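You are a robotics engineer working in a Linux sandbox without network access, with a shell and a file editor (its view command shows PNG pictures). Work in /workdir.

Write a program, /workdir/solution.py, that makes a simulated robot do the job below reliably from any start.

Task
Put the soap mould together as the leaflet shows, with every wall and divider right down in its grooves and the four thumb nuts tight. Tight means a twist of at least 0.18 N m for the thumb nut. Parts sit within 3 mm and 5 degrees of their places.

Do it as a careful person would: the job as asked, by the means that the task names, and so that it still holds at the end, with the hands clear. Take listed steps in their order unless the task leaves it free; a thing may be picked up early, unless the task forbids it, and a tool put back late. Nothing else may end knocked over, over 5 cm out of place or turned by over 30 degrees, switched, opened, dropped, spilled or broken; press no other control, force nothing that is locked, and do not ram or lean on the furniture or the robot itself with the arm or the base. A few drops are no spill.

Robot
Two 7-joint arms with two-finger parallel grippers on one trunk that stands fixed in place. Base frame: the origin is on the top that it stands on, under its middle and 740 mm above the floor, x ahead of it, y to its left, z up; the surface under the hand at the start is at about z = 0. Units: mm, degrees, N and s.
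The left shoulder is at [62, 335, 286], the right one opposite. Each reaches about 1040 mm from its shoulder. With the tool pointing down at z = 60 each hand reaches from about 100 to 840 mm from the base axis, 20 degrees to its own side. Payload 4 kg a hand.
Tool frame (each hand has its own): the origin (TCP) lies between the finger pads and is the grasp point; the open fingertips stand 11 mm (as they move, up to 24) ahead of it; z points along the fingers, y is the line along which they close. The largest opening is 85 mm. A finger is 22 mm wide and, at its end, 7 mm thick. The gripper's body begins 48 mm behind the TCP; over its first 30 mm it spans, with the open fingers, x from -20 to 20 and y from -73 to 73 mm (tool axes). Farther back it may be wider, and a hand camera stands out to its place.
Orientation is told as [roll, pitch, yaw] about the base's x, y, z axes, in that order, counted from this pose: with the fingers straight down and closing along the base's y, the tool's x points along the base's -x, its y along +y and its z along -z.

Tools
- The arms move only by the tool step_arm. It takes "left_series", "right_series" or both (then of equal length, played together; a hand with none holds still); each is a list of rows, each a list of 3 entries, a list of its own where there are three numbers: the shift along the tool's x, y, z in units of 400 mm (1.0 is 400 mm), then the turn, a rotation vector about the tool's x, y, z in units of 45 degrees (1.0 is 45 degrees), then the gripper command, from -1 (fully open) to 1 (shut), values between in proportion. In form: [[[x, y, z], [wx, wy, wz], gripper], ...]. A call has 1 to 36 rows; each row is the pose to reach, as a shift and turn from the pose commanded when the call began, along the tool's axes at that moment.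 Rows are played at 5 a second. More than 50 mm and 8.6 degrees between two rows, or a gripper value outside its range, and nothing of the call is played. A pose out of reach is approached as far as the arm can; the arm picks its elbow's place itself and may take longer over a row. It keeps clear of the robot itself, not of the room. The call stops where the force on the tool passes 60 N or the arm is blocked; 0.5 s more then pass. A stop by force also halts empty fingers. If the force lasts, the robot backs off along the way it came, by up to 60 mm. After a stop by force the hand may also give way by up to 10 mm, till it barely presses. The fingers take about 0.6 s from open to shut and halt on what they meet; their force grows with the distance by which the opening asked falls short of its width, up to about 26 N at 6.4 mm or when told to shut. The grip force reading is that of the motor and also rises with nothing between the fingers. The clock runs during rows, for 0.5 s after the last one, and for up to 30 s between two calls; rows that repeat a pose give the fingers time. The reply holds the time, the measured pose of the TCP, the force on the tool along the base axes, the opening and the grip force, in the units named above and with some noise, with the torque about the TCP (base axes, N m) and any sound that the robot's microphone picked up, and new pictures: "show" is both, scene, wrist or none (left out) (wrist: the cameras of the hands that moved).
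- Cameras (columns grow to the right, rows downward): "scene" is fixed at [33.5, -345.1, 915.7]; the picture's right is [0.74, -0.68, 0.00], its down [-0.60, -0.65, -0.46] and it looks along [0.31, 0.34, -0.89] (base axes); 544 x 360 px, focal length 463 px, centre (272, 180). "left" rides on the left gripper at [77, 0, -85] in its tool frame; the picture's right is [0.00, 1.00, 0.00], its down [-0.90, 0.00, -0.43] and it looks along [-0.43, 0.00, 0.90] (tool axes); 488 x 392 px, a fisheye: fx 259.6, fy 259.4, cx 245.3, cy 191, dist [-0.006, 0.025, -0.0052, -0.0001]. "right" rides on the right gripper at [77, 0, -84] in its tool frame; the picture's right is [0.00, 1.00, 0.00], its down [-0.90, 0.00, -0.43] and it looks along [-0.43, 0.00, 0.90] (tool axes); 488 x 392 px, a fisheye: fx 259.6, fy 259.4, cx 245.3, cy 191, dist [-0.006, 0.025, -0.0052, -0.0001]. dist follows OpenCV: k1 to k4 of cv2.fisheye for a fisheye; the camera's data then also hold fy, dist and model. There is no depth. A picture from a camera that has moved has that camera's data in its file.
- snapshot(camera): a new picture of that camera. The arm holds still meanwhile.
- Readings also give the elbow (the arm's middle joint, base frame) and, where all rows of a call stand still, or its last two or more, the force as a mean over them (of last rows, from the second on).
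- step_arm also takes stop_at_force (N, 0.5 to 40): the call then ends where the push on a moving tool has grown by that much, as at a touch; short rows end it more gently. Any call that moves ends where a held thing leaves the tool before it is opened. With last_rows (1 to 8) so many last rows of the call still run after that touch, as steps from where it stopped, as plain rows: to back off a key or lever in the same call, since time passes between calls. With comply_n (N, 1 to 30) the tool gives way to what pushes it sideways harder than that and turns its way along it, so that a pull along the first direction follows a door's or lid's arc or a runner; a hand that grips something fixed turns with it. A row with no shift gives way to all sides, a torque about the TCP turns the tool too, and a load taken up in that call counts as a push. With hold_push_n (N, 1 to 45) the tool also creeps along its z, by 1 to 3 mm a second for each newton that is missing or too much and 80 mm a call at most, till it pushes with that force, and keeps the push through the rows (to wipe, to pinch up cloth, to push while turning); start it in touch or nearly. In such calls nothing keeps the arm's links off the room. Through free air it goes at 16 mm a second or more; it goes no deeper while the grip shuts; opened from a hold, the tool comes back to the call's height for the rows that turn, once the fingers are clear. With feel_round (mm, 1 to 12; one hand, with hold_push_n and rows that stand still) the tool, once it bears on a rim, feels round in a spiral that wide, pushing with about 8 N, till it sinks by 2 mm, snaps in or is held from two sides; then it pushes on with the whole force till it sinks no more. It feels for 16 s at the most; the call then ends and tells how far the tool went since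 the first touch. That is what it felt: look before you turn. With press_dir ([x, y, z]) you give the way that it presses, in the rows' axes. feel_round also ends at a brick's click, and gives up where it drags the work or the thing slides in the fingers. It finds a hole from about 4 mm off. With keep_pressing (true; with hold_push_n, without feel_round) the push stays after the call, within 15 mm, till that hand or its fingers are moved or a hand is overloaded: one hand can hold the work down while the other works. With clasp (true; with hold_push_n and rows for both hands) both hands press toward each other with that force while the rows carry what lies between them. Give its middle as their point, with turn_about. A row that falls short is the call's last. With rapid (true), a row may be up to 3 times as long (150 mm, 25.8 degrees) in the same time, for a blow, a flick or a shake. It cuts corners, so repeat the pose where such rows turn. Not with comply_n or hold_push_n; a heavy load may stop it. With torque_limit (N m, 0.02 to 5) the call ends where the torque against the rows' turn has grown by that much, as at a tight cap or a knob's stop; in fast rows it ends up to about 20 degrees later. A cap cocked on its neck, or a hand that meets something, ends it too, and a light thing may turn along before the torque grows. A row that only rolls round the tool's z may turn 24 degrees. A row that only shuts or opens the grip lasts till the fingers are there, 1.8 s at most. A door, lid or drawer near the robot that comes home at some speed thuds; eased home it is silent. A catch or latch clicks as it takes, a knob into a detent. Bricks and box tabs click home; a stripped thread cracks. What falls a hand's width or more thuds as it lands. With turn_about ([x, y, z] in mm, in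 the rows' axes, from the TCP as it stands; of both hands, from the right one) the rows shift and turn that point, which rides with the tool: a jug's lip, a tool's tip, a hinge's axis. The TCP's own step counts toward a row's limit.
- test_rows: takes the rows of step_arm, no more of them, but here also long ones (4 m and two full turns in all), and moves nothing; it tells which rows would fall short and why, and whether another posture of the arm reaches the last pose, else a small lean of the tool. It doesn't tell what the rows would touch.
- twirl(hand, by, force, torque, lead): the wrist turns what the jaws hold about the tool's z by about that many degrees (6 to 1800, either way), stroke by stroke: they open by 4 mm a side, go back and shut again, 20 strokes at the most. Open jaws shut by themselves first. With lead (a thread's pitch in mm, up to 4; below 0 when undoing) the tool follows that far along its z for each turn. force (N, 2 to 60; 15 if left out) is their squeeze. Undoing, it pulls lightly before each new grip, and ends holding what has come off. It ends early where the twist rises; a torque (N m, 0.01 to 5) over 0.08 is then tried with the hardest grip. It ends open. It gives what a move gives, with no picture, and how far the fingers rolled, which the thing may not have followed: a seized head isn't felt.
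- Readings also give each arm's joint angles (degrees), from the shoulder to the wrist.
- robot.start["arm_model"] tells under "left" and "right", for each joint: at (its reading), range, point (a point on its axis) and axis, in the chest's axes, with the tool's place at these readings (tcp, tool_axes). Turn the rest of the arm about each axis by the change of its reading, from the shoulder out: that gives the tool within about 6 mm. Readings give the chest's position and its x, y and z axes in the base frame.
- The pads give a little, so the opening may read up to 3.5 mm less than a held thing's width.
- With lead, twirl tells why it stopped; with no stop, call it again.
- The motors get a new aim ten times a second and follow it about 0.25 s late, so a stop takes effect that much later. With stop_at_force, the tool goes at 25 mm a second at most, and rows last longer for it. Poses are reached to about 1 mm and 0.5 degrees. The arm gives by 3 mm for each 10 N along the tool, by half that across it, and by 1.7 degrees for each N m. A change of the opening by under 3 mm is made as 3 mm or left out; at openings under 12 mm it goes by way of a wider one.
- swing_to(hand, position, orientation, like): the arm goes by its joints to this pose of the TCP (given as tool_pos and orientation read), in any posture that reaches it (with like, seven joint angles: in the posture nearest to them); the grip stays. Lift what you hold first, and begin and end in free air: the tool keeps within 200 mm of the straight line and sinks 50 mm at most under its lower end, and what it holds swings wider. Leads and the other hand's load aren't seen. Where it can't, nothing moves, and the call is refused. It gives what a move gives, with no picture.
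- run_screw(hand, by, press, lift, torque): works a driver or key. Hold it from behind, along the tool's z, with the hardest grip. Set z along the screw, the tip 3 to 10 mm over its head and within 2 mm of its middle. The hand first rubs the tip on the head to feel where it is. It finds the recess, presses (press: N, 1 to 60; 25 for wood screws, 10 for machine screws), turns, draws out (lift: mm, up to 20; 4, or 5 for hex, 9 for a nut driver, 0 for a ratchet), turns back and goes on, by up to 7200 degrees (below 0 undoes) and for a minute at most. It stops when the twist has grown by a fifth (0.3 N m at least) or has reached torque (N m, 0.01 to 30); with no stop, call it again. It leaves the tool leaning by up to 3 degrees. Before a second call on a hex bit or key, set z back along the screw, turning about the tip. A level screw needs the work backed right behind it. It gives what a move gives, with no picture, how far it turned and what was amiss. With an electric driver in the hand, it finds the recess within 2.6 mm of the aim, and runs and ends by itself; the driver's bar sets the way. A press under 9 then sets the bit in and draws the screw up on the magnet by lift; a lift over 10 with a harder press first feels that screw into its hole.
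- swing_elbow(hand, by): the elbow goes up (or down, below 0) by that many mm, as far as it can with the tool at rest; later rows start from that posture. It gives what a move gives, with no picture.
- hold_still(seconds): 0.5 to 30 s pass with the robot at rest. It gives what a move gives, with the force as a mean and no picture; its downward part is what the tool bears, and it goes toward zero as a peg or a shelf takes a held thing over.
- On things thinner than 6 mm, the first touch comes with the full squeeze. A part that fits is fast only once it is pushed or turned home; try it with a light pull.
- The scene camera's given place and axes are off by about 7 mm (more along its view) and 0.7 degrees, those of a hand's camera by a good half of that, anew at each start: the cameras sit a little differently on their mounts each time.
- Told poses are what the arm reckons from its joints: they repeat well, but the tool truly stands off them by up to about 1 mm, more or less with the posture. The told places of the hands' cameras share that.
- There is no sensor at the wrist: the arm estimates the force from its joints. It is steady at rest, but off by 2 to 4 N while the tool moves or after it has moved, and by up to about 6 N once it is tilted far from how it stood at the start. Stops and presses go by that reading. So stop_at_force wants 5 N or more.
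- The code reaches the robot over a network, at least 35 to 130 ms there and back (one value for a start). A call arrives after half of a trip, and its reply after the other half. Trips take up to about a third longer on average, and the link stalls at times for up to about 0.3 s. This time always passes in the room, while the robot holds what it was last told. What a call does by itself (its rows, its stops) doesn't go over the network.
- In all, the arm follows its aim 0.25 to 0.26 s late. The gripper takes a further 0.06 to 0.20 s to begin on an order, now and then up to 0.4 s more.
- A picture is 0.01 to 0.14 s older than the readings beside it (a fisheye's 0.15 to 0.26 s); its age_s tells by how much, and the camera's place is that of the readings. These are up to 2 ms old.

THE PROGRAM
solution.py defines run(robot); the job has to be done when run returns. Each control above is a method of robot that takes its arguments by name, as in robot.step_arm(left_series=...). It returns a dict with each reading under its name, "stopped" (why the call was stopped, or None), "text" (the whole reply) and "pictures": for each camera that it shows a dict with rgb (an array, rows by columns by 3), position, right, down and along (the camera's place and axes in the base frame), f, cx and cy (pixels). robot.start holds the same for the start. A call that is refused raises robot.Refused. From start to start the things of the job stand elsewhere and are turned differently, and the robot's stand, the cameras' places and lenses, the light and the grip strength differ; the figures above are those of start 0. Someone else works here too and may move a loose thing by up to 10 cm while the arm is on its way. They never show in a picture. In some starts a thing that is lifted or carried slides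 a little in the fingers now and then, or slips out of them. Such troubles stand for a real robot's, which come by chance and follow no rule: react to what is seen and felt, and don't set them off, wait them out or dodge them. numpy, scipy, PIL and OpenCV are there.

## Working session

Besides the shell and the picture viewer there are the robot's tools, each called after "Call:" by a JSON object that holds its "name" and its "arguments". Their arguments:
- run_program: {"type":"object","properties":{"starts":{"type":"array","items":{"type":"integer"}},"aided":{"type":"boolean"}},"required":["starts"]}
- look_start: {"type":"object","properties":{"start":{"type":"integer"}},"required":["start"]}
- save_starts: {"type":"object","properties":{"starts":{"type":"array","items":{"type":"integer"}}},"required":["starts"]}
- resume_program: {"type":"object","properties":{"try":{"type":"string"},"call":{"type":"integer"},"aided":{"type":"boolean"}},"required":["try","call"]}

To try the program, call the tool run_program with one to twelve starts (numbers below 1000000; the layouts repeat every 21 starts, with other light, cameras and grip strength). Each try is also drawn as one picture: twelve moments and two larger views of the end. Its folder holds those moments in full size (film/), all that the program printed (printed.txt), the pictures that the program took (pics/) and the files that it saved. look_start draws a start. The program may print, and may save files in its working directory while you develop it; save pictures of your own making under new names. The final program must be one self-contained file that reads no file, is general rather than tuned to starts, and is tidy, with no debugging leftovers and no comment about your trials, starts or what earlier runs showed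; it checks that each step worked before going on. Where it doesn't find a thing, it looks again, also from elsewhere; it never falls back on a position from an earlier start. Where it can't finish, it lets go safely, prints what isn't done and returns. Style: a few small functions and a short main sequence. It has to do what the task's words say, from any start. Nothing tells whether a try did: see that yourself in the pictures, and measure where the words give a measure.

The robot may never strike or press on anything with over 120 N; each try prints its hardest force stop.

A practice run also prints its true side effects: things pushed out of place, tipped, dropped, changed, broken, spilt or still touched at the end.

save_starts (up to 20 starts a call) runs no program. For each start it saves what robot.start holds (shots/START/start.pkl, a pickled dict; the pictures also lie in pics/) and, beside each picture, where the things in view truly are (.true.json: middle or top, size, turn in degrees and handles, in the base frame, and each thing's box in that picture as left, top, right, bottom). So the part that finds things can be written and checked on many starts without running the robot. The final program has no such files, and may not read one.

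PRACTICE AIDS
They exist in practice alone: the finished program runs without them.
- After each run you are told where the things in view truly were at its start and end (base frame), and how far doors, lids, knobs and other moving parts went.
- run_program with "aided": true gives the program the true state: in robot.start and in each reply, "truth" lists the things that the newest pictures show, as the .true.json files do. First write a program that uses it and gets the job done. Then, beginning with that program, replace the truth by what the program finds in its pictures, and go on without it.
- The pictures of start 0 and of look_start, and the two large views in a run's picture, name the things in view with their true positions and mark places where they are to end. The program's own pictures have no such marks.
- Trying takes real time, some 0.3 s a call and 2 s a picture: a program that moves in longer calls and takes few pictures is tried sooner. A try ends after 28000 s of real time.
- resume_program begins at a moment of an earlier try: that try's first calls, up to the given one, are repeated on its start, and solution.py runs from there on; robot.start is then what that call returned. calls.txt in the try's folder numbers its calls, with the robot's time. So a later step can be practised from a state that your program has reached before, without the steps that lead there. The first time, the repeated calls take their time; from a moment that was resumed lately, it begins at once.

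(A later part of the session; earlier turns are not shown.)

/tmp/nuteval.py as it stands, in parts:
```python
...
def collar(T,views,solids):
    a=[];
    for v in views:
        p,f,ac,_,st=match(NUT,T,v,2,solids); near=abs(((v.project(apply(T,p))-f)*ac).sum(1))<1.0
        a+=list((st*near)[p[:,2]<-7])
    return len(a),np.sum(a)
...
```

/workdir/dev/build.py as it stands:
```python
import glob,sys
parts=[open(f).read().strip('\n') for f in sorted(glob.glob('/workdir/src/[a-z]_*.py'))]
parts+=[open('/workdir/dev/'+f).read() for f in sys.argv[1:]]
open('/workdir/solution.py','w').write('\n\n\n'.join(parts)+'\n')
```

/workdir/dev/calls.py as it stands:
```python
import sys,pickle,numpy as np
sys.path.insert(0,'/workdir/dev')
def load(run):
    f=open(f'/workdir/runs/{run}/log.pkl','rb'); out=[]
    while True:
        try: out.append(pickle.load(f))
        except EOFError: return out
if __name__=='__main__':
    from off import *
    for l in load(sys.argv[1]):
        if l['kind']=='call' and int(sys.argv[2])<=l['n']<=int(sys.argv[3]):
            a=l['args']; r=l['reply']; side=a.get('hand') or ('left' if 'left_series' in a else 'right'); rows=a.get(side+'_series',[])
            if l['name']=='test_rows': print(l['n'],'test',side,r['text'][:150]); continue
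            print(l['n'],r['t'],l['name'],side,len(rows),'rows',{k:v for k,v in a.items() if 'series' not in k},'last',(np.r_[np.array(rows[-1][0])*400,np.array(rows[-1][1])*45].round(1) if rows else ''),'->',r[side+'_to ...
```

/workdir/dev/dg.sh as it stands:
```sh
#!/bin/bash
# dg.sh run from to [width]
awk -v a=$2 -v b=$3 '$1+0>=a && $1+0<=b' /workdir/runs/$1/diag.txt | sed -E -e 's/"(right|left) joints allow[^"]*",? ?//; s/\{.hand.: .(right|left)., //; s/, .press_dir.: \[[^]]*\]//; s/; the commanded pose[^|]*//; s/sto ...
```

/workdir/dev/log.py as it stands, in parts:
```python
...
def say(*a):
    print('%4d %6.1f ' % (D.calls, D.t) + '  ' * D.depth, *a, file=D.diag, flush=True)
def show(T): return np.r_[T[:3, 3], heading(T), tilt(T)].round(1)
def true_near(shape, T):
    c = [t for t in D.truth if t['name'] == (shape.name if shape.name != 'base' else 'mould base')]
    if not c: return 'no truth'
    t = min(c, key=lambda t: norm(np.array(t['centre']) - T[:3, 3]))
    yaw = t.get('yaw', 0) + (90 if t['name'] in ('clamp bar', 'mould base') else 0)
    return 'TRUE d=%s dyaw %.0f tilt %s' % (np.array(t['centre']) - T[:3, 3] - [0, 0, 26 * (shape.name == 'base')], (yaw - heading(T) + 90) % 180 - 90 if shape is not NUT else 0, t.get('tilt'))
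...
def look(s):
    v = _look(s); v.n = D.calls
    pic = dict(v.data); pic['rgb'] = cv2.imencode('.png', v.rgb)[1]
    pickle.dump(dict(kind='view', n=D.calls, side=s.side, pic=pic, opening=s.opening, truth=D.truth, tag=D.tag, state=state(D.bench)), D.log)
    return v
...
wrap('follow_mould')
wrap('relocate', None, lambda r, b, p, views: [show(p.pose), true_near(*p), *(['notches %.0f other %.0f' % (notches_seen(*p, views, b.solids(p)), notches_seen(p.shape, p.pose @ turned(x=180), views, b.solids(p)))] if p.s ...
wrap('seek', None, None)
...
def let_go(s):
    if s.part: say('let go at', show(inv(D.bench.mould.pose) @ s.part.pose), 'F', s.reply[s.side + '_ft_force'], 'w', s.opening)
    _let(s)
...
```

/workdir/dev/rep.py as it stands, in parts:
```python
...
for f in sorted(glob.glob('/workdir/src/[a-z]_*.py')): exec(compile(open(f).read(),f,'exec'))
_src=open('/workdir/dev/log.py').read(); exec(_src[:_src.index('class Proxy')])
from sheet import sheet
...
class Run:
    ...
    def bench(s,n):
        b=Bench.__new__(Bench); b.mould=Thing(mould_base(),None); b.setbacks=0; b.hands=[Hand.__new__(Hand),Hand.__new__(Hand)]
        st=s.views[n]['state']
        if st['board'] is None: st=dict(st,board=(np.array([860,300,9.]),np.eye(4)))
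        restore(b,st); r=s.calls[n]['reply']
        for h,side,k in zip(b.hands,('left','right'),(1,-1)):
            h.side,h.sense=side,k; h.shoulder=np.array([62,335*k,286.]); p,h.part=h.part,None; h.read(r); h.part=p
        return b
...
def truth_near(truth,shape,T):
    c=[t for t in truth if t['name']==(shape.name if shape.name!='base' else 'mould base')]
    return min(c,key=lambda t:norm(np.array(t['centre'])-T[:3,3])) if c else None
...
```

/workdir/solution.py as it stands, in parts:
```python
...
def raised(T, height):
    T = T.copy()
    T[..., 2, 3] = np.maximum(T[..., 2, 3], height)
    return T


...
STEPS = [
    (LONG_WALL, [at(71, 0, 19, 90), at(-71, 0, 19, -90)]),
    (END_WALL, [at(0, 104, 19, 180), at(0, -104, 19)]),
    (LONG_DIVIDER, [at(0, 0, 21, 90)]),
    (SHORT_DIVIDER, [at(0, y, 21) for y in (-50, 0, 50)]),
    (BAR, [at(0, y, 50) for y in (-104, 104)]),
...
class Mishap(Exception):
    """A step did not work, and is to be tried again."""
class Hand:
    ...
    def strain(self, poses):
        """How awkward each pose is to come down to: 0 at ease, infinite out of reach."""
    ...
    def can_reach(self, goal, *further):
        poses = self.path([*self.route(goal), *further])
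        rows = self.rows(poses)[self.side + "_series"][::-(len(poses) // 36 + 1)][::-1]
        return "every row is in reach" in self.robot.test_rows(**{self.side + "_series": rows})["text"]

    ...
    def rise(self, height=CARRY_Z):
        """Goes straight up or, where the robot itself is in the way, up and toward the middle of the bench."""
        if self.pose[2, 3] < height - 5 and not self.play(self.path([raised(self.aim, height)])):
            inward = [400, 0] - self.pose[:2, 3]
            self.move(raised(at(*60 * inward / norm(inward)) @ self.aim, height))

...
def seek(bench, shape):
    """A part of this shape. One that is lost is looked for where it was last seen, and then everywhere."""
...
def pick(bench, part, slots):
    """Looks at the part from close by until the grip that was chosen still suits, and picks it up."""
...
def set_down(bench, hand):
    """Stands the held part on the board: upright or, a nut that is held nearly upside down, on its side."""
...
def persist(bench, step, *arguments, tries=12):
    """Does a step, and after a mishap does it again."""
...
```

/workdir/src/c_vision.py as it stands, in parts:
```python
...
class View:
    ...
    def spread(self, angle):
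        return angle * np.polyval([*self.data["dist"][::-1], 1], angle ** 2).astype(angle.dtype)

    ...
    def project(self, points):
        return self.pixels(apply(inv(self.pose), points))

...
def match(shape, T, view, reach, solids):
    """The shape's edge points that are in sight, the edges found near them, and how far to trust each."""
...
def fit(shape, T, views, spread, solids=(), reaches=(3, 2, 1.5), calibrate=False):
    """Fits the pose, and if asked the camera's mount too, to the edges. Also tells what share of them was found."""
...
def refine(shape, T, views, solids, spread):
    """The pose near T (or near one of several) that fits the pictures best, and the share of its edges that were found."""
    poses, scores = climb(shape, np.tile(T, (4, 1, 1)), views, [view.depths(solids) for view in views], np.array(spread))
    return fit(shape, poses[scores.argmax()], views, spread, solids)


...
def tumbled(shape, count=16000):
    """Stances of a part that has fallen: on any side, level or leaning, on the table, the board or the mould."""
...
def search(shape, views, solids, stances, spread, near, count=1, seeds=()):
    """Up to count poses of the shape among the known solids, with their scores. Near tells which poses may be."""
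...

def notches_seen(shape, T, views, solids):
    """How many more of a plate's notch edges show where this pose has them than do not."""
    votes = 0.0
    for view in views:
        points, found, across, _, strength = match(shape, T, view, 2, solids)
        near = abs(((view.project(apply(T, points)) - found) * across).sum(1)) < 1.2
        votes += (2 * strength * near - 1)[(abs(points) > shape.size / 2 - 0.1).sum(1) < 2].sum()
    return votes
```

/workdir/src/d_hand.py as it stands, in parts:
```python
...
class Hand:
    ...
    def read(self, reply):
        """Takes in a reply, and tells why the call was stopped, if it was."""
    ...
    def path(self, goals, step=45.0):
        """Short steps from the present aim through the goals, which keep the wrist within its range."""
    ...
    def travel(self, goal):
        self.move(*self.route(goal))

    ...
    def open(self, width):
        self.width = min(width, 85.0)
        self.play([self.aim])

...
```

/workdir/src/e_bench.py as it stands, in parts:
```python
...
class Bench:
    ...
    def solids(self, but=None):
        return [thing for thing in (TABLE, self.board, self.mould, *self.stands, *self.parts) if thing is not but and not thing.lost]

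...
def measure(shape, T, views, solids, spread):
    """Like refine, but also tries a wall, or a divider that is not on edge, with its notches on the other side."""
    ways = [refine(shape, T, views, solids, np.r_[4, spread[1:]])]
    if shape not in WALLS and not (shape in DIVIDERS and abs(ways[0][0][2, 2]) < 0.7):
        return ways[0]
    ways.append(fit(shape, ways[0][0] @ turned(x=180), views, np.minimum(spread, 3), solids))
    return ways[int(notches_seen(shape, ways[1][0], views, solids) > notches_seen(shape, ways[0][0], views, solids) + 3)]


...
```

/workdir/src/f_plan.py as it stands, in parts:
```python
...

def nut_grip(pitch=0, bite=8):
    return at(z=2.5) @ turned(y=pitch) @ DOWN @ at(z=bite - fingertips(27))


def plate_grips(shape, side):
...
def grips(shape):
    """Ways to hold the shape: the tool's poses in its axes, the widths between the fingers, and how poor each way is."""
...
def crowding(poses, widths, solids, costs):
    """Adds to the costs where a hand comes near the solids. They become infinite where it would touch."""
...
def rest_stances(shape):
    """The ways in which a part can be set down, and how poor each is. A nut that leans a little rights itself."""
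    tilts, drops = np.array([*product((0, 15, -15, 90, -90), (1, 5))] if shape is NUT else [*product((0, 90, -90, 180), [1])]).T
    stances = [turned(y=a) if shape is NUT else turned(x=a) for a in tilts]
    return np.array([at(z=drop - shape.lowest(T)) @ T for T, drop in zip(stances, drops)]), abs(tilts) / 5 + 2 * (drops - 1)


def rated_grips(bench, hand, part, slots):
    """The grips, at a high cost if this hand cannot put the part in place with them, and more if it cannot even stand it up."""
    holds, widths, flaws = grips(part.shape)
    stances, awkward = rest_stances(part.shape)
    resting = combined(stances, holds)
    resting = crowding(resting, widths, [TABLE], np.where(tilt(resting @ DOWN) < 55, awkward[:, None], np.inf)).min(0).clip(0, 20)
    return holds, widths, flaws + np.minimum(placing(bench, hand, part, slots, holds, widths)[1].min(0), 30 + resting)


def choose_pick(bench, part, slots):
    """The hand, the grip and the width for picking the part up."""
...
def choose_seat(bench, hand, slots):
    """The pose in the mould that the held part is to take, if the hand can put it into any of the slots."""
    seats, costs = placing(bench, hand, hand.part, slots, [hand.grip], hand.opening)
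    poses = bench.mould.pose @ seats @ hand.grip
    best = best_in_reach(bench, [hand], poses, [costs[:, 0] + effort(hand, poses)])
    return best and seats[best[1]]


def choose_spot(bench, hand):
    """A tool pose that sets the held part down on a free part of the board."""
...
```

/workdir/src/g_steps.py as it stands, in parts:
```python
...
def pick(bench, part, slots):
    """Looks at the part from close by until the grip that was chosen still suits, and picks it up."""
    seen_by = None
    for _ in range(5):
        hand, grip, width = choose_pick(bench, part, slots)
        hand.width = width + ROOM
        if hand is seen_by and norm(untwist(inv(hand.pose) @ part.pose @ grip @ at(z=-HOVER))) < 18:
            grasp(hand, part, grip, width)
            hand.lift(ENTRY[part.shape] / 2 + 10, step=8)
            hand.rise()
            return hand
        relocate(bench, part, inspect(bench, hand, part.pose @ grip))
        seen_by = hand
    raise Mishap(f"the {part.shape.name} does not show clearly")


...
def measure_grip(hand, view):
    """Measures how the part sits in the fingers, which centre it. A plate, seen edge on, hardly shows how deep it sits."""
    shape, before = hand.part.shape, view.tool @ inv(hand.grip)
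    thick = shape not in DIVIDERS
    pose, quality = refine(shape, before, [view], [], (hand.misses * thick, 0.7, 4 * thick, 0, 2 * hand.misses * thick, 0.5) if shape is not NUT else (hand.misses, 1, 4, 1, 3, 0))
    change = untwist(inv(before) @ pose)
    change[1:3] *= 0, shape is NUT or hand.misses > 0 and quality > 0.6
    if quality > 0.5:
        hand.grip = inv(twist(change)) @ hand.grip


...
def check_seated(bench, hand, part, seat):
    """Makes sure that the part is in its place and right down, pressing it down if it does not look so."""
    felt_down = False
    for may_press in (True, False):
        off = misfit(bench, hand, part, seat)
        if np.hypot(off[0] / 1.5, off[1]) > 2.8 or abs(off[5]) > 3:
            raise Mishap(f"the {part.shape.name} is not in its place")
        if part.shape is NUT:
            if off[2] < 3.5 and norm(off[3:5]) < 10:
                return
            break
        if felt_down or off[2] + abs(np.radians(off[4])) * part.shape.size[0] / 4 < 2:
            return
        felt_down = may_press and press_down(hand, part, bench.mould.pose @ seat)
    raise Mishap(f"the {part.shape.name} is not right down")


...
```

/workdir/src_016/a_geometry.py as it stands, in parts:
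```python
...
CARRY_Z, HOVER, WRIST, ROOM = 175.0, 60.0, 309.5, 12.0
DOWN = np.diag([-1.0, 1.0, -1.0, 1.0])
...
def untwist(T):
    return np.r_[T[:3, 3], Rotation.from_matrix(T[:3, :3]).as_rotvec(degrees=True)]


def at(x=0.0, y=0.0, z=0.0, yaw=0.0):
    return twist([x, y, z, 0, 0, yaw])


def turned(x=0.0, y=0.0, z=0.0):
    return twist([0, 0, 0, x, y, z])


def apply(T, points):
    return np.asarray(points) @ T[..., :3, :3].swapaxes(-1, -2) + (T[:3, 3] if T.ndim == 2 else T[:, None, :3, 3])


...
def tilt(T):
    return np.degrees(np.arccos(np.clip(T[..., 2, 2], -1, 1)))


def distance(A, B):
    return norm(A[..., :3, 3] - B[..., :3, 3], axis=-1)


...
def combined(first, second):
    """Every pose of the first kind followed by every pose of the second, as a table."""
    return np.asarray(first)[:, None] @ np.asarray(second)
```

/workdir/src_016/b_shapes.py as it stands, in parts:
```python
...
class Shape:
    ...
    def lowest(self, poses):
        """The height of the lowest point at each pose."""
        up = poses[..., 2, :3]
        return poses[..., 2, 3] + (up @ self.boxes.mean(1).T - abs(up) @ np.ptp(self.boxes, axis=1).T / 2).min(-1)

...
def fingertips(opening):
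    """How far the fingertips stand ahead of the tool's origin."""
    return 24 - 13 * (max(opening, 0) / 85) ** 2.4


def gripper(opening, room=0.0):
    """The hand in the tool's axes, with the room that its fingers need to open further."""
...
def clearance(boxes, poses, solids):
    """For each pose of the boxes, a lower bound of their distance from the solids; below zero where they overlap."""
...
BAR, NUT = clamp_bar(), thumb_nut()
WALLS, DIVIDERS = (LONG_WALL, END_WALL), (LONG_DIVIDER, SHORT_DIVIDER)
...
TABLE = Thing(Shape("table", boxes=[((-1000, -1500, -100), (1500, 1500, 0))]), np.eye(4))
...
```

```bash
cd /workdir && cp -r src src_019 && python3 - <<'EOF'
import re
def sub(f,a,b):
    s=open(f).read(); assert s.count(a)==1,(f,a,s.count(a)); open(f,'w').write(s.replace(a,b))
sub('src/c_vision.py','''def notches_seen(shape, T, views, solids):
    """How many more of a plate's notch edges show where this pose has them than do not."""
    votes = 0.0
    for view in views:
        points, found, across, _, strength = match(shape, T, view, 2, solids)
        near = abs(((view.project(apply(T, points)) - found) * across).sum(1)) < 1.2
        votes += (2 * strength * near - 1)[(abs(points) > shape.size / 2 - 0.1).sum(1) < 2].sum()
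    return votes''','''def marks_seen(shape, T, views, solids):
    """Votes for or against this pose from the edges that tell one side from the other: a plate's notches, a nut's collar."""
    votes = 0.0
    for view in views:
        points, found, across, _, strength = match(shape, T, view, 2, solids)
        shown = strength * (abs(((view.project(apply(T, points)) - found) * across).sum(1)) < 1.2)
        votes += sum(2 * shown[points[:, 2] < -7] - 0.6) if shape is NUT else sum(2 * shown[(abs(points) > shape.size / 2 - 0.1).sum(1) < 2] - 1)
    return votes''')
sub('src/e_bench.py','''    """Like refine, but also tries a wall, or a divider that is not on edge, with its notches on the other side."""
    ways = [refine(shape, T, views, solids, np.r_[4, spread[1:]])]
    if shape not in WALLS and not (shape in DIVIDERS and abs(ways[0][0][2, 2]) < 0.7):
        return ways[0]
    ways.append(fit(shape, ways[0][0] @ turned(x=180), views, np.minimum(spread, 3), solids))
    return ways[int(notches_seen(shape, ways[1][0], views, solids) > notches_seen(shape, ways[0][0], views, solids) + 3)]''','''    """Like refine, but also tries the part with its notches or its collar on the other side, if it could lie that way."""
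    ways = [refine(shape, T, views, solids, np.r_[4, spread[1:]])]
    if shape is BAR or shape in DIVIDERS and abs(ways[0][0][2, 2]) > 0.7:
        return ways[0]
    ways.append(fit(shape, ways[0][0] @ at(z=5 * (shape is NUT)) @ turned(x=180), views, np.minimum(spread, 3), solids))
    votes = [marks_seen(shape, pose, views, solids) + 250 * quality * (shape is NUT) for pose, quality in ways]
    return ways[int(votes[1] > votes[0] + 3)]''')
sub('src/f_plan.py','''def nut_grip(pitch=0, bite=8):
    return at(z=2.5) @ turned(y=pitch) @ DOWN @ at(z=bite - fingertips(27))''','''def nut_grip(pitch=0, bite=8):
    """A grip on the head. One that is upside down lies so low that leaning fingers can take it only with their corners."""
    shift = -10 * np.sin(np.radians(pitch)) * (abs(pitch) > 110)
    return at(z=2.5) @ turned(y=pitch) @ DOWN @ at(x=shift, z=bite - fingertips(27))''')
sub('src/f_plan.py','''product((0, 15, -15, 90, -90), (1, 5))''','''product((0, 15, -15, 90, -90, 100, -100), (1, 5))''')
sub('src/f_plan.py','''.min(0).clip(0, 20)''','''.min(0).clip(0, 45)''')
sub('src/g_steps.py','''    """Looks at the part from close by until the grip that was chosen still suits, and picks it up."""
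    seen_by = None
    for _ in range(5):
        hand, grip, width = choose_pick(bench, part, slots)
        hand.width = width + ROOM
        if hand is seen_by and norm(untwist(inv(hand.pose) @ part.pose @ grip @ at(z=-HOVER))) < 18:''','''    """Looks at the part from close by, once more if another grip then suits better, and picks it up."""
    seen_by = []
    for _ in range(5):
        hand, grip, width = choose_pick(bench, part, slots)
        hand.width, hover = width + ROOM, part.pose @ grip @ at(z=-HOVER)
        if seen_by[-2:] == [hand, hand]:
            hand.travel(hover)
        if seen_by[-1:] == [hand] and norm(untwist(inv(hand.pose) @ hover)) < 18:''')
sub('src/g_steps.py','''        seen_by = hand
''','''        seen_by.append(hand)
''')
sub('src/g_steps.py','''    change[1:3] *= 0, shape is NUT or hand.misses > 0 and quality > 0.6
''','''    change[1:3] *= 0.3, shape is NUT or quality > 0.6 and (hand.misses > 0 or change[2] < -7)
''')
sub('src/g_steps.py','''            if off[2] < 3.5 and norm(off[3:5]) < 10:
                return
            break
''','''            if -7.5 < off[2] < 3.5:  # one that is upside down slides past the thread's start
                return
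            break
''')
s=open('dev/log.py').read().replace('notches_seen','marks_seen').replace("if p.shape in WALLS or p.fallen and p.shape in DIVIDERS else","if p.shape in WALLS or p.fallen and p.shape in DIVIDERS else"); open('dev/log.py','w').write(s)
EOF
cat > /tmp/nutplan.py <<'EOF'
import sys
sys.path.insert(0,'/workdir/dev')
from rep import *
np.set_printoptions(precision=1,suppress=True,linewidth=200)
holds,widths,flaws=grips(NUT); st,aw=rest_stances(NUT)
ways=list(product(range(-180,180,15),(8,5,2.5)))
for name,T in (('upside down',turned(x=180)),('side',turned(y=90)),('upright',np.eye(4))):
    P=at(z=-NUT.lowest(T))@T
    poses=P@holds; c=crowding(poses,widths,[TABLE],np.where(tilt(poses@DOWN)<55,flaws,np.inf))
    rest=combined(st,holds); r=crowding(rest,widths,[TABLE],np.where(tilt(rest@DOWN)<55,aw[:,None],np.inf))
    print(name)
    for i in np.flatnonzero(np.isfinite(c)):
        if ways[i][0]>=0 or name=='side': print('  ',ways[i],'pick %.1f clear %.1f'%(c[i],clearance(gripper(27,ROOM).boxes,poses[i:i+1],[TABLE])[0]),'rest %.1f'%r[:,i].min(),'stance tilt %.0f'%tilt(st[r[:,i].argmin()]), 'tool %.0f'%tilt(rest[r[:,i].argmin(),i]@DOWN))
EOF
python3 /tmp/nutplan.py
```

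```text
upside down
   (135, 2.5) pick 25.4 clear 1.0 rest 20.0 stance tilt 100 tool 35
   (150, 2.5) pick 27.8 clear 0.3 rest 20.5 stance tilt 100 tool 50
   (165, 2.5) pick 30.2 clear 0.9 rest inf stance tilt 0 tool 165
side
   (-120, 2.5) pick 22.8 clear 0.6 rest 18.0 stance tilt 90 tool 30
   (-105, 8) pick 17.5 clear 2.0 rest 18.0 stance tilt 90 tool 15
   (-105, 5) pick 19.0 clear 4.9 rest 18.0 stance tilt 90 tool 15
   (-105, 2.5) pick 20.2 clear 7.3 rest 18.0 stance tilt 90 tool 15
   (-90, 8) pick 15.0 clear 4.6 rest 18.0 stance tilt 90 tool 0
   (-90, 5) pick 16.5 clear 7.6 rest 18.0 stance tilt 90 tool 0
   (-90, 2.5) pick 17.8 clear 10.1 rest 18.0 stance tilt 90 tool 0
   (-75, 8) pick 12.5 clear 2.0 rest 18.0 stance tilt 90 tool 15
   (-75, 5) pick 14.0 clear 4.9 rest 18.0 stance tilt 90 tool 15
   (-75, 2.5) pick 15.2 clear 7.3 rest 18.0 stance tilt 90 tool 15
   (-60, 5) pick 11.5 clear 2.8 rest 3.1 stance tilt 15 tool 45
   (-60, 2.5) pick 12.8 clear 4.9 rest 3.0 stance tilt 15 tool 45
   (-45, 5) pick 9.0 clear 1.3 rest 3.0 stance tilt 15 tool 30
   (-45, 2.5) pick 10.2 clear 3.1 rest 0.0 stance tilt 0 tool 45
upright
   (0, 8) pick 0.0 clear 2.5 rest 0.0 stance tilt 0 tool 0
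   (0, 5) pick 1.5 clear 5.5 rest 0.0 stance tilt 0 tool 0
   (0, 2.5) pick 2.8 clear 8.0 rest 0.0 stance tilt 0 tool 0
   (15, 5) pick 4.0 clear 2.8 rest 0.0 stance tilt 0 tool 15
   (15, 2.5) pick 5.2 clear 5.2 rest 0.0 stance tilt 0 tool 15
   (30, 5) pick 6.5 clear 0.7 rest 0.0 stance tilt 0 tool 30
   (30, 2.5) pick 7.8 clear 2.8 rest 0.0 stance tilt 0 tool 30
   (45, 2.5) pick 10.4 clear 1.0 rest 0.0 stance tilt 0 tool 45
```

```bash
cd /workdir && sed -i 's/\.min(0)\.clip(0, 45)/.min(0).clip(0, 30)/' src/f_plan.py && cat > dev/drop.py <<'EOF'

def right_nut(bench):
    slots = dict(STEPS)[NUT]
    hand = next((hand for hand in bench.hands if hand.part), None) or pick(bench, seek(bench, NUT), slots)
    for _ in range(4):
        if choose_seat(bench, hand, slots) is not None: break
        hand = pick(bench, set_down(bench, hand), slots)
    else: raise Mishap('no grip')
    hand.travel(raised(hand.aim, 175)); hand.look()
    say('RESULT', true_near(*hand.part), show(hand.part.pose)); print('RESULT', true_near(*hand.part))
    return hand
def drop(bench, hand, k):
    part = hand.part; pose = choose_spot(bench, hand)
    lean_by = (70, 0, 70, 70)[k]
    for a in (lean_by, -lean_by, 0):
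        T = at(z=(70, 150, 110, 40)[k]) @ pose @ turned(y=a)
        if np.isfinite(hand.strain(T)) and hand.can_reach(T): break
    hand.travel(T); hand.let_go(); hand.robot.hold_still(seconds=3); part.lost = True; hand.rise()
def assemble(bench, left, loose):
    hand = persist(bench, right_nut)
    for k in range(4):
        drop(bench, hand, k)
        hand = persist(bench, right_nut)
EOF
python3 dev/build.py log.py drop.py && python3 -c "import ast;ast.parse(open('solution.py').read())"
```

```text
(no output)
```

Call:
{"name": "run_program", "arguments": {"starts": [114,1,7], "aided": true}}

```text
start 114: the program ran to its end; ended at 469 s after 275 calls; force stops 0; side effects: none; picture: runs/020_start114/film.png
truly, at the start (base frame, mm): mould base middle [408.0, 134.0, 53.0], turned -91.0 degrees; long wall middle [381.0, 365.0, 34.0], turned -1.0 degrees; end wall middle [297.0, -154.0, 34.0], turned 179.0 degrees; clamp bar middle [353.0, -263.0, 25.0], turned -91.0 degrees; long wall middle [381.0, 311.0, 34.0], turned -1.0 degrees; end wall middle [453.0, -156.0, 34.0], turned -1.0 degrees; clamp bar middle [352.0, -317.0, 25.0], turned -91.0 degrees; long divider middle [382.0, 420.0, 30.0], turned -1.0 degrees; short divider middle [300.0, -209.0, 30.0], turned -1.0 degrees; short divider middle [448.0, -211.0, 30.0], turned -1.0 degrees; short divider middle [353.0, 475.0, 30.0], turned -1.0 degrees; thumb nut middle [222.0, 254.0, 12.0], turned 145.0 degrees; thumb nut middle [234.0, 161.0, 17.0], turned 52.0 degrees; thumb nut middle [213.0, 91.0, 13.0], turned -85.0 degrees; thumb nut middle [252.0, 46.0, 17.0], turned -91.0 degrees; mould leaflet middle [645.0, 95.0, 133.0], turned -90.0 degrees
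truly, at the end (base frame, mm): mould base middle [408.0, 134.0, 53.0], turned -91.0 degrees; long wall middle [381.0, 365.0, 34.0], turned -1.0 degrees; end wall middle [297.0, -154.0, 34.0], turned 179.0 degrees; clamp bar middle [353.0, -263.0, 25.0], turned -91.0 degrees; long wall middle [381.0, 311.0, 34.0], turned -1.0 degrees; end wall middle [453.0, -156.0, 34.0], turned -1.0 degrees; clamp bar middle [352.0, -317.0, 25.0], turned -91.0 degrees; long divider middle [382.0, 420.0, 30.0], turned -1.0 degrees; short divider middle [300.0, -209.0, 30.0], turned -1.0 degrees; short divider middle [448.0, -211.0, 30.0], turned -1.0 degrees; short divider middle [353.0, 475.0, 30.0], turned -1.0 degrees; thumb nut middle [222.0, 254.0, 12.0], turned 145.0 degrees; thumb nut middle [299.0, -54.0, 17.0], turned 51.0 degrees; thumb nut middle [213.0, 91.0, 13.0], turned -85.0 degrees; thumb nut middle [252.0, 46.0, 17.0], turned -91.0 degrees; blue t-shirt middle [161.0, 672.0, 37.0], its own corners (two of the hem, then the upper outer ends) [[143.0, 630.0, 8.0], [148.0, 696.0, 7.0], [143.0, 763.0, 7.0], [204.0, 617.0, 7.0]], the middle of its top edge [171.0, 711.0, 42.0], 20% lying open
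RESULT TRUE d=[-0.   0.7  0.7] dyaw 0 tilt 1
RESULT TRUE d=[ 0.5 -0.1  0.1] dyaw 0 tilt 1
Setback: the fingers did not get round the thumb nut
RESULT TRUE d=[0.3 0.9 0.3] dyaw 0 tilt 0
RESULT TRUE d=[0.2 0.3 0.1] dyaw 0 tilt 1
RESULT TRUE d=[1.2 1.1 0.1] dyaw 0 tilt 0
The mould is together and its nuts are tight.

start 1: the program ran to its end; ended at 584 s after 339 calls; force stops 0; side effects: none; picture: runs/020_start1/film.png
truly, at the start (base frame, mm): mould base middle [410.0, 140.0, 53.0], turned -90.0 degrees; long wall middle [380.0, 370.0, 34.0], turned 0.0 degrees; end wall middle [302.0, -150.0, 34.0], turned -180.0 degrees; clamp bar middle [360.0, -258.0, 25.0], turned -90.0 degrees; long wall middle [380.0, 316.0, 34.0], turned 0.0 degrees; end wall middle [458.0, -150.0, 34.0], turned 0.0 degrees; clamp bar middle [360.0, -312.0, 25.0], turned -90.0 degrees; long divider middle [380.0, 425.0, 30.0], turned 0.0 degrees; short divider middle [306.0, -205.0, 30.0], turned 0.0 degrees; short divider middle [454.0, -205.0, 30.0], turned 0.0 degrees; short divider middle [350.0, 480.0, 30.0], turned 0.0 degrees; thumb nut middle [255.0, 245.0, 17.0], turned -90.0 degrees; thumb nut middle [265.0, 188.0, 17.0], turned 88.0 degrees; thumb nut middle [255.0, 115.0, 17.0], turned -90.0 degrees; thumb nut middle [255.0, 50.0, 17.0], turned -90.0 degrees; mould leaflet middle [643.0, 125.0, 133.0], turned -90.0 degrees
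truly, at the end (base frame, mm): mould base middle [410.0, 140.0, 53.0], turned -90.0 degrees; long wall middle [380.0, 370.0, 34.0], turned 0.0 degrees; end wall middle [302.0, -150.0, 34.0], turned -180.0 degrees; clamp bar middle [360.0, -258.0, 25.0], turned -90.0 degrees; long wall middle [380.0, 316.0, 34.0], turned 0.0 degrees; end wall middle [458.0, -150.0, 34.0], turned 0.0 degrees; clamp bar middle [360.0, -312.0, 25.0], turned -90.0 degrees; long divider middle [380.0, 425.0, 30.0], turned 0.0 degrees; short divider middle [306.0, -205.0, 30.0], turned 0.0 degrees; short divider middle [454.0, -205.0, 30.0], turned 0.0 degrees; short divider middle [350.0, 480.0, 30.0], turned 0.0 degrees; thumb nut middle [452.0, -83.0, 17.0], turned -44.0 degrees; thumb nut middle [265.0, 188.0, 17.0], turned 88.0 degrees; thumb nut middle [255.0, 115.0, 17.0], turned -90.0 degrees; thumb nut middle [255.0, 50.0, 17.0], turned -90.0 degrees; blue t-shirt middle [160.0, 672.0, 37.0], its own corners (two of the hem, then the upper outer ends) [[142.0, 630.0, 8.0], [147.0, 696.0, 7.0], [143.0, 763.0, 7.0], [204.0, 617.0, 7.0]], the middle of its top edge [171.0, 711.0, 42.0], 20% lying open
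RESULT TRUE d=[-0.1  0.  -0.4] dyaw 0 tilt 1
RESULT TRUE d=[-0.8  0.6 -0.3] dyaw 0 tilt 1
Setback: the thumb nut is not where it was
RESULT TRUE d=[-0.3 -0.8 -0.1] dyaw 0 tilt 0
RESULT TRUE d=[ 0.1  0.6 -0.1] dyaw 0 tilt 1
RESULT TRUE d=[-0.4  0.2  0.3] dyaw 0 tilt 1
The mould is together and its nuts are tight.

start 7: the program ran to its end; ended at 483 s after 270 calls; force stops 0; side effects: none; picture: runs/020_start7/film.png
truly, at the start (base frame, mm): mould base middle [403.0, 141.0, 53.0], turned -90.0 degrees; long wall middle [372.0, 371.0, 34.0], turned 0.0 degrees; end wall middle [297.0, -149.0, 34.0], turned -180.0 degrees; clamp bar middle [356.0, -257.0, 25.0], turned -90.0 degrees; long wall middle [372.0, 317.0, 34.0], turned 0.0 degrees; end wall middle [453.0, -148.0, 34.0], turned 0.0 degrees; clamp bar middle [356.0, -311.0, 25.0], turned -90.0 degrees; long divider middle [372.0, 426.0, 30.0], turned 0.0 degrees; short divider middle [302.0, -204.0, 30.0], turned 0.0 degrees; short divider middle [450.0, -203.0, 30.0], turned 0.0 degrees; short divider middle [341.0, 481.0, 30.0], turned 0.0 degrees; thumb nut middle [226.0, 245.0, 17.0], turned 124.0 degrees; thumb nut middle [248.0, 180.0, 17.0], turned -90.0 degrees; thumb nut middle [231.0, 111.0, 17.0], turned -177.0 degrees; thumb nut middle [249.0, 50.0, 17.0], turned -90.0 degrees; mould leaflet middle [645.0, 82.0, 133.0], turned -89.0 degrees
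truly, at the end (base frame, mm): mould base middle [403.0, 141.0, 53.0], turned -90.0 degrees; long wall middle [372.0, 371.0, 34.0], turned 0.0 degrees; end wall middle [297.0, -149.0, 34.0], turned -180.0 degrees; clamp bar middle [356.0, -257.0, 25.0], turned -90.0 degrees; long wall middle [372.0, 317.0, 34.0], turned 0.0 degrees; end wall middle [453.0, -148.0, 34.0], turned 0.0 degrees; clamp bar middle [356.0, -311.0, 25.0], turned -90.0 degrees; long divider middle [372.0, 426.0, 30.0], turned 0.0 degrees; short divider middle [302.0, -204.0, 30.0], turned 0.0 degrees; short divider middle [450.0, -203.0, 30.0], turned 0.0 degrees; short divider middle [341.0, 481.0, 30.0], turned 0.0 degrees; thumb nut middle [440.0, -81.0, 17.0], turned 36.0 degrees; thumb nut middle [248.0, 180.0, 17.0], turned -90.0 degrees; thumb nut middle [231.0, 111.0, 17.0], turned -177.0 degrees; thumb nut middle [249.0, 50.0, 17.0], turned -90.0 degrees; blue t-shirt middle [161.0, 672.0, 37.0], its own corners (two of the hem, then the upper outer ends) [[143.0, 630.0, 8.0], [148.0, 696.0, 7.0], [143.0, 763.0, 7.0], [204.0, 617.0, 7.0]], the middle of its top edge [171.0, 711.0, 42.0], 20% lying open
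RESULT TRUE d=[0.7 0.6 0.3] dyaw 0 tilt 1
RESULT TRUE d=[1.1 0.4 0.4] dyaw 0 tilt 1
RESULT TRUE d=[0.5 0.4 0.1] dyaw 0 tilt 0
RESULT TRUE d=[ 0.4 -0.1  0.3] dyaw 0 tilt 1
RESULT TRUE d=[ 0.1  0.6 -0.3] dyaw 0 tilt 0
The mould is together and its nuts are tight.
```

```bash
cd /workdir; for s in 114 1 7; do echo == $s; dev/dg.sh 020_start$s 30 400 150 | grep -E "relocate|MISHAP|RESULT|set_down \[|search|choose_pick" | cut -c1-120 | sed -E 's/-> //; s/dyaw 0 //' | grep -v choose_pick; done
```

```text
== 114
 41 76.3 search long wall [5, 7] [380.9 311.5 34. -0.8 0. ] 0.40 [381.2 365.2 34. -0.7 0. ] 0.37 cpu 4.6
 41 76.3 search end wall [5, 7] [ 295.9 -154.2 34. 179.2 0. ] 0.46 [ 452. -156.6 34. -1.1 0. ] 0.41 cpu 5.0
 41 76.3 search long divider [5, 7] [382.4 419.8 30. 179.2 0. ] 0.52 cpu 2.7
 41 76.3 search short divider [5, 7] [353. 475.3 30. 179.3 0. ] 0.63 [ 446.8 -211.2 30. -0.5 0. ] 0.48 [ 299.6 -208.9
 41 76.3 search clamp bar [5, 7] [ 351.6 -316.9 25. 179.3 0. ] 0.66 [ 352.4 -263.1 25. -0.9 0. ] 0.64 cpu 4.9
 41 76.3 search thumb nut [5, 7] [232.2 161.9 17.1 43.8 5. ] 0.67 [ 251.4 47. 17. -139.3 3. ] 0.65 [221.1 255. 10.1 7
 47 117.4 relocate [233.2 160.7 17. -98.1 0. ] T[ 0.8 0.3 -0. ] tilt 0
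 56 128.4 RESULT T[-0. 0.7 0.7] tilt 1 [233. 160.3 157.3 -98. 0.1]
 71 153.0 search thumb nut [65, 67] [283. 117.7 18.1 19.2 14.1] 0.60 cpu 3.0
 77 171.2 relocate [282.5 117.2 23.5 156.6 139.2] T[-0.5 0.8 0.5] tilt 141
 82 178.3 relocate [282.6 117.8 24.1 -54.4 141.8] T[-0.6 0.2 -0.1] tilt 141
 95 201.7 set_down [388.5 -50.8 23.4 -63.9 89.8] cpu 1.8
 100 208.1 relocate [385.2 -52.7 21.6 -64.1 90. ] T[-0.2 0.7 0.4] tilt 90
 112 230.6 set_down [404.9 -75.9 17.6 -11. 0.1] cpu 2.2
 117 236.9 relocate [403.8 -75.7 17. -24.1 0. ] T[ 0.2 0.7 -0. ] tilt 0
 126 247.7 RESULT T[ 0.5 -0.1 0.1] tilt 1 [403.5 -75.9 156.9 -39.2 0.1]
 139 266.6 search thumb nut [133, 135] [372. -52.5 13.4 166.2 7.6] 0.78 cpu 2.7
 144 274.4 relocate [372.1 -52.9 17. -18.4 180. ] T[ 0.9 -0.1 -0. ] tilt 180
 149 284.8 relocate [372.5 -53.2 17. 170.5 180. ] T[ 0.5 0.2 -0. ] tilt 180
 162 308.4 set_down [ 428.5 -45.2 23.9 -109. 99.9] cpu 1.9
 167 314.7 relocate [ 432. -44.5 21.6 -107.8 90. ] T[1. 0.5 0.4] tilt 90
 179 337.3 set_down [386.4 -91. 17.1 -31.2 0.2] cpu 1.7
 184 343.7 relocate [385.7 -90.7 17. -65.3 0. ] T[ 0.3 0.7 -0. ] tilt 0
 190 352.8 MISHAP in grasp the fingers did not get round the thumb nut
 196 358.8 search thumb nut [194, 196] [ 327.4 -108.2 16.2 42.2 1.3] 0.85 [332.1 -99.6 33. 120.9 98.4] 0.31 cpu 1.7
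 196 358.8 relocate [ 327.6 -107.9 17. 44.1 0. ] T[0.4 0.9 0. ] tilt 0 cpu 3.1
 201 367.1 relocate [ 327.7 -108.1 17. -38. 0. ] T[ 0.3 1.1 -0. ] tilt 0
 211 378.7 RESULT T[0.3 0.9 0.3] tilt 0 [ 327.7 -107.9 157.7 -83.1 0.2]
 225 400.7 search thumb nut [219, 221] [241.5 -99.7 18.2 80. 1.6] 0.70 cpu 2.7
 230 409.0 relocate [ 241.1 -99.8 17. -109.6 0. ] T[ 0.9 0.8 -0. ] tilt 0
 239 419.5 RESULT T[0.2 0.3 0.1] tilt 1 [ 240.8 -99.3 157.9 -124.7 0. ]
 254 436.8 search thumb nut [248, 250] [248.8 -65.4 18.1 30.2 6.3] 0.77 cpu 2.8
 259 444.5 relocate [ 248.8 -65.6 17. -142.1 0. ] T[ 1.2 0.6 -0. ] tilt 0
 268 455.3 RESULT T[1.2 1.1 0.1] tilt 0 [ 248.8 -66.1 157.9 -157.3 0.3]
 274 465.7 set_down [ 298.1 -55.8 17.3 -151.7 0.3] cpu 1.6
== 1
 41 79.3 search long wall [5, 7] [380. 316.6 34. 0.3 0. ] 0.39 [380.3 371. 34. -0. 0. ] 0.33 cpu 4.2
 41 79.3 search end wall [5, 7] [ 458.9 -150.1 34. 0.1 0. ] 0.49 [ 301.9 -149.6 34. 179.8 0. ] 0.48 cpu 5.2
 41 79.3 search long divider [5, 7] [ 379.7 425.4 30. -179.8 0. ] 0.45 cpu 2.8
 41 79.3 search short divider [5, 7] [349.9 480.2 30. -0.2 0. ] 0.54 [ 455.4 -204.9 30. 179.8 0. ] 0.47 [ 306.9 -204.
 41 79.3 search clamp bar [5, 7] [ 360.7 -311.7 25. -0.2 0. ] 0.67 [ 360.3 -257.6 25. -0.2 0. ] 0.67 cpu 4.9
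 41 79.3 search thumb nut [5, 7] [255.2 245.8 17.1 -70.2 1. ] 0.63 [265.7 188.2 16.8 21.9 2.8] 0.62 [254.7 51.1 16.1 
 47 120.9 relocate [255.4 244.8 17. -23. 0. ] T[-0.4 0.2 -0. ] tilt 0
 56 131.6 RESULT T[-0.1 0. -0.4] tilt 1 [255.1 245. 157.4 -53. 0.1]
 70 154.6 search thumb nut [64, 66] [ 273. -38.4 24.8 -176.4 89.2] 0.43 cpu 3.0
 75 165.4 relocate [272.5 -39.8 21.6 -83.2 90. ] T[-0.5 0.8 0.4] tilt 90
 80 171.4 relocate [273. -39.5 21.6 -83.7 90. ] T[-1. 0.5 0.4] tilt 90
 93 194.7 set_down [268. -54.5 18.9 -50.9 14.8] cpu 2.1
 98 200.8 relocate [266.3 -52.7 17. -51.6 0. ] T[-0.3 0.7 -0. ] tilt 0
 103 207.3 relocate [266.4 -52.7 17. -22.8 0. ] T[-0.4 0.7 0. ] tilt 0
 113 219.2 RESULT T[-0.8 0.6 -0.3] tilt 1 [265.8 -52.6 157.3 -37.8 0.1]
 126 237.9 search thumb nut [120, 122] [ 273.4 -112.9 13.3 -112. 3.1] 0.83 cpu 2.9
 131 247.5 relocate [ 272.9 -113.7 17. 79.4 180. ] T[0.1 0.7 0. ] tilt 180
 136 255.1 search thumb nut [134, 136] [ 272. -112.7 19.3 -92.2 173.7] 0.32 [ 272.3 -110.3 16.8 -20.4 159. ] -0.72
 136 255.1 MISHAP in relocate the thumb nut is not where it was
 145 269.3 search thumb nut [139, 141] [ 273.6 -112.6 12.7 160.5 5.8] 0.84 cpu 2.8
 150 278.7 relocate [ 272.8 -113.7 17. -15.9 180. ] T[ 0.2 0.7 -0. ] tilt 180
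 155 286.5 relocate [ 273. -114.3 17. 156. 180. ] T[-0. 1.3 -0. ] tilt 180
 168 310.2 set_down [430. -44.9 22.5 -76.6 100. ] cpu 1.9
 174 322.5 relocate [431.8 -46.9 21.6 104.2 90. ] T[-1.8 -0.1 0.4] tilt 90
 179 328.4 relocate [431.5 -47.1 21.6 103.8 90. ] T[-1.5 0.1 0.4] tilt 90
 192 354.2 set_down [356.2 -38.7 17. 23.4 0.3] cpu 2.2
 197 360.7 relocate [354.7 -39.2 17. 65.3 0. ] T[-0.7 0.2 -0. ] tilt 0
 206 371.6 RESULT T[-0.3 -0.8 -0.1] tilt 0 [355.3 -39.2 157.1 50.2 0.1]
 221 395.4 search thumb nut [215, 217] [263.9 -50. 12.4 -67.5 1.1] 0.84 cpu 2.9
 226 403.5 relocate [264. -50.7 17.8 -49. 177.4] T[ 0. -0.3 -0.8] tilt 180
 231 410.5 relocate [264.6 -50.9 17.7 83. 179.7] T[-0.6 -0.1 -0.7] tilt 180
 244 434.0 set_down [412. -45.4 24.9 -90.3 100.1] cpu 1.6
 249 440.6 relocate [416.7 -48.4 21.6 -92. 90. ] T[-0.7 1.4 0.4] tilt 90
 254 446.8 relocate [416.1 -48.3 21.6 -91.6 90. ] T[-0.1 1.3 0.4] tilt 90
 267 468.6 set_down [ 449. -40.4 21.5 -101.9 15.4] cpu 2.0
 272 475.2 relocate [448.4 -43.1 17. -75.8 0. ] T[-0.4 0.1 -0. ] tilt 0
 277 481.4 relocate [448.4 -43. 17. -67.5 0. ] T[-0.4 -0. -0. ] tilt 0
 287 493.0 RESULT T[ 0.1 0.6 -0.1] tilt 1 [447.9 -43.6 157.1 -82.4 0. ]
 301 519.8 search thumb nut [295, 297] [444.3 -33.9 23.4 160.4 90. ] 0.40 cpu 2.7
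 306 530.3 relocate [443.8 -34.7 21.6 -85.4 90. ] T[0.2 0.7 0.4] tilt 90
 318 553.3 set_down [469.1 -97.5 18.6 -23.7 0.2] cpu 1.8
 323 559.5 relocate [467.9 -97.3 17. -15.7 0. ] T[ 0.1 0.3 -0. ] tilt 0
 332 570.3 RESULT T[-0.4 0.2 0.3] tilt 1 [468.4 -97.2 156.7 -60.6 0.2]
 338 580.5 set_down [452.3 -83.6 16.9 -58.9 0.1] cpu 2.0
== 7
 41 83.6 search long wall [5, 7] [372.1 317.9 34. 0.4 0. ] 0.36 [371.8 372.1 34. 0.7 0. ] 0.37 cpu 4.4
 41 83.6 search end wall [5, 7] [ 454.8 -148.1 34. 0.4 0. ] 0.46 [ 296.9 -149.4 34. -179.2 0. ] 0.46 cpu 5.2
 41 83.6 search long divider [5, 7] [ 370.6 427.4 30. -179.1 0. ] 0.42 cpu 2.6
 41 83.6 search short divider [5, 7] [340.4 482. 30. 0.6 0. ] 0.55 [ 301.7 -204.3 30. 0.2 0. ] 0.50 [ 449. -203.1 30.
 41 83.6 search clamp bar [5, 7] [ 356.1 -310.7 25. 0.2 0. ] 0.69 [ 356.1 -256.8 25. 0.2 0. ] 0.66 cpu 4.8
 41 83.6 search thumb nut [5, 7] [ 224.8 244.8 16.8 -144.9 2.9] 0.62 [ 248.2 180.2 17.4 -179.7 2.2] 0.56 [230.1 111.4
 47 125.7 relocate [224.8 244.4 17. -48.3 0. ] T[1.2 0.6 0. ] tilt 0
 56 137.5 RESULT T[0.7 0.6 0.3] tilt 1 [224.3 244.4 157.7 -93.3 0.4]
 71 157.6 search thumb nut [65, 67] [186.1 -53.2 7.7 44.7 1.6] 0.77 cpu 3.0
 76 166.2 relocate [ 186.5 -54. 8. -165.8 0. ] T[ 1.5 0. -0. ] tilt 0
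 85 178.0 RESULT T[1.1 0.4 0.4] tilt 1 [ 186.9 -53.4 157.6 -150.8 0.2]
 98 194.6 search thumb nut [92, 94] [258.7 -49.5 13.2 18.4 2.5] 0.84 cpu 2.9
 103 203.3 relocate [258.8 -50.2 19. -37.9 177.6] T[ 0.2 0.2 -2. ] tilt 180
 108 210.7 relocate [257.9 -49.6 17. 180. 180. ] T[ 1.1 -0.4 -0. ] tilt 180
 121 236.3 set_down [ 408.6 -66. 22.8 -103.9 100.1] cpu 1.9
 126 243.3 relocate [ 408.2 -68.5 21.6 -104.3 90. ] T[0.8 0.5 0.4] tilt 90
 131 249.8 relocate [ 407.9 -68.5 21.6 -103.1 90. ] T[1.1 0.5 0.4] tilt 90
 144 272.8 set_down [493.1 -43.8 21.6 -94.8 15.4] cpu 1.8
 149 279.8 relocate [493.3 -46.3 17. -60.5 0. ] T[ 0.7 0.3 -0. ] tilt 0
 154 286.3 relocate [493.1 -46.6 17. -67.4 0. ] T[0.9 0.6 0. ] tilt 0
 164 299.0 RESULT T[0.5 0.4 0.1] tilt 0 [492.5 -46.4 157.9 -82.4 0.1]
 178 321.6 search thumb nut [172, 174] [411.4 -33.8 18.3 112.6 6.5] 0.65 cpu 2.8
 183 329.9 relocate [410.8 -34.5 17. 162. 0. ] T[ 1.2 -0.5 -0. ] tilt 0
 192 341.6 RESULT T[ 0.4 -0.1 0.3] tilt 1 [411.6 -33.9 157.7 176.8 0.1]
 207 361.1 search thumb nut [201, 203] [410.8 -35. 12.9 -47.6 1.2] 0.82 cpu 2.9
 212 369.7 relocate [410.3 -35.1 17. 135. 180. ] T[ 0.7 0.1 -0. ] tilt 180
 217 377.9 relocate [409.6 -35.9 17. -62.6 180. ] T[ 1.4 0.9 -0. ] tilt 180
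 230 405.3 set_down [421.9 -35.1 24.4 -79.8 99.6] cpu 1.6
 235 412.5 relocate [421.1 -32.7 21.6 -79.6 90. ] T[0.9 0.7 0.4] tilt 90
 248 436.4 set_down [495.2 -87.1 17.6 -29.6 0.1] cpu 1.8
 253 443.1 relocate [495.1 -86.8 17. -58.4 0. ] T[ 0.9 0.8 -0. ] tilt 0
 262 454.5 RESULT T[ 0.1 0.6 -0.3] tilt 0 [494.9 -86.6 157.3 -58.3 0.1]
 268 466.3 set_down [439. -82.1 17. -60.7 0. ] cpu 1.7
```

```bash
cd /workdir && python3 - <<'EOF'
def sub(f,a,b):
    s=open(f).read(); assert s.count(a)==1,(f,a,s.count(a)); open(f,'w').write(s.replace(a,b))
sub('src/e_bench.py','''    return ways[int(votes[1] > votes[0] + 3)]''','''    return ways[int(votes[1] > votes[0] + 3)][0], max(ways[0][1], ways[1][1])''')
EOF
cat > /tmp/nutm.py <<'EOF'
import sys,re
sys.path.insert(0,'/workdir/dev')
from rep import *
for name in sys.argv[1:]:
    R=Run(name); out=[]
    for l in open(f'/workdir/runs/{name}/diag.txt'):
        m=re.search(r'refine thumb nut \[(\d+), (\d+)\]',l)
        if not m or R.views[int(m[1])]['tag']!='pick': continue
        ns=[int(m[1]),int(m[2])]; b=R.bench(ns[1]); views=[R.view(n,R.bench(n)) for n in ns]
        part=min([p for p in b.parts if p.shape is NUT],key=lambda p:distance(p.pose,views[1].tool)); solids=b.solids(part)
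        t=truth_near(views[1].truth,NUT,part.pose)
        A,qa=refine(NUT,part.pose,views,solids,np.r_[4,tumbled(NUT,1)[1][1:]]); B,qb=fit(NUT,A@at(z=5)@turned(x=180),views,(3,)*6,solids)
        ea,eb=[norm(np.array(t['centre'])-T[:3,3]) for T in (A,B)]
        if eb<ea: A,B,qa,qb,ea,eb=B,A,qb,qa,eb,ea
        if ea>8: continue
        va,vb=[marks_seen(NUT,T,views,solids)+250*q for T,q in ((A,qa),(B,qb))]
        out.append('%d:%d q%.2f/%.2f m%.0f'%(t['tilt'],ns[0],qa,qb,va-vb))
    print(name,' | '.join(sorted(set(out))))
EOF
python3 /tmp/nutm.py 020_start114 020_start1 020_start7
```

```text
020_start114 0:115 q0.98/0.70 m108 | 0:182 q0.94/0.67 m104 | 0:199 q0.89/0.64 m100 | 0:228 q0.91/0.65 m99 | 0:257 q0.88/0.66 m82 | 0:45 q0.88/0.64 m97 | 141:75 q0.73/0.73 m40 | 141:80 q0.82/0.85 m25 | 180:142 q0.84/0.90 m14 | 180:147 q0.74/0.86 m-1 | 90:165 q0.81/0.69 m83 | 90:98 q0.89/0.81 m32
020_start1 0:101 q0.98/0.73 m86 | 0:195 q0.96/0.68 m104 | 0:270 q0.94/0.74 m66 | 0:275 q0.90/0.67 m84 | 0:321 q0.95/0.69 m91 | 0:45 q0.96/0.72 m87 | 0:96 q0.92/0.70 m80 | 180:129 q0.82/0.88 m35 | 180:134 q0.62/0.63 m9 | 180:134 q0.63/0.64 m14 | 180:148 q0.78/0.90 m1 | 180:153 q0.70/0.74 m2 | 180:224 q0.89/0.88 m58 | 180:229 q0.94/0.86 m93 | 90:172 q0.84/0.68 m60 | 90:177 q0.78/0.67 m62 | 90:247 q0.85/0.66 m59 | 90:252 q0.83/0.66 m46 | 90:304 q0.87/0.70 m76 | 90:73 q0.85/0.74 m53 | 90:78 q0.86/0.75 m78
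020_start7 0:147 q0.91/0.74 m61 | 0:152 q0.93/0.68 m101 | 0:181 q0.88/0.64 m85 | 0:251 q0.97/0.70 m106 | 0:45 q0.92/0.66 m102 | 0:74 q0.92/0.67 m90 | 180:101 q0.88/0.88 m41 | 180:106 q0.94/0.87 m99 | 180:210 q0.82/0.85 m24 | 180:215 q0.85/0.88 m45 | 90:124 q0.80/0.62 m67 | 90:129 q0.86/0.69 m43 | 90:233 q0.81/0.72 m35
```

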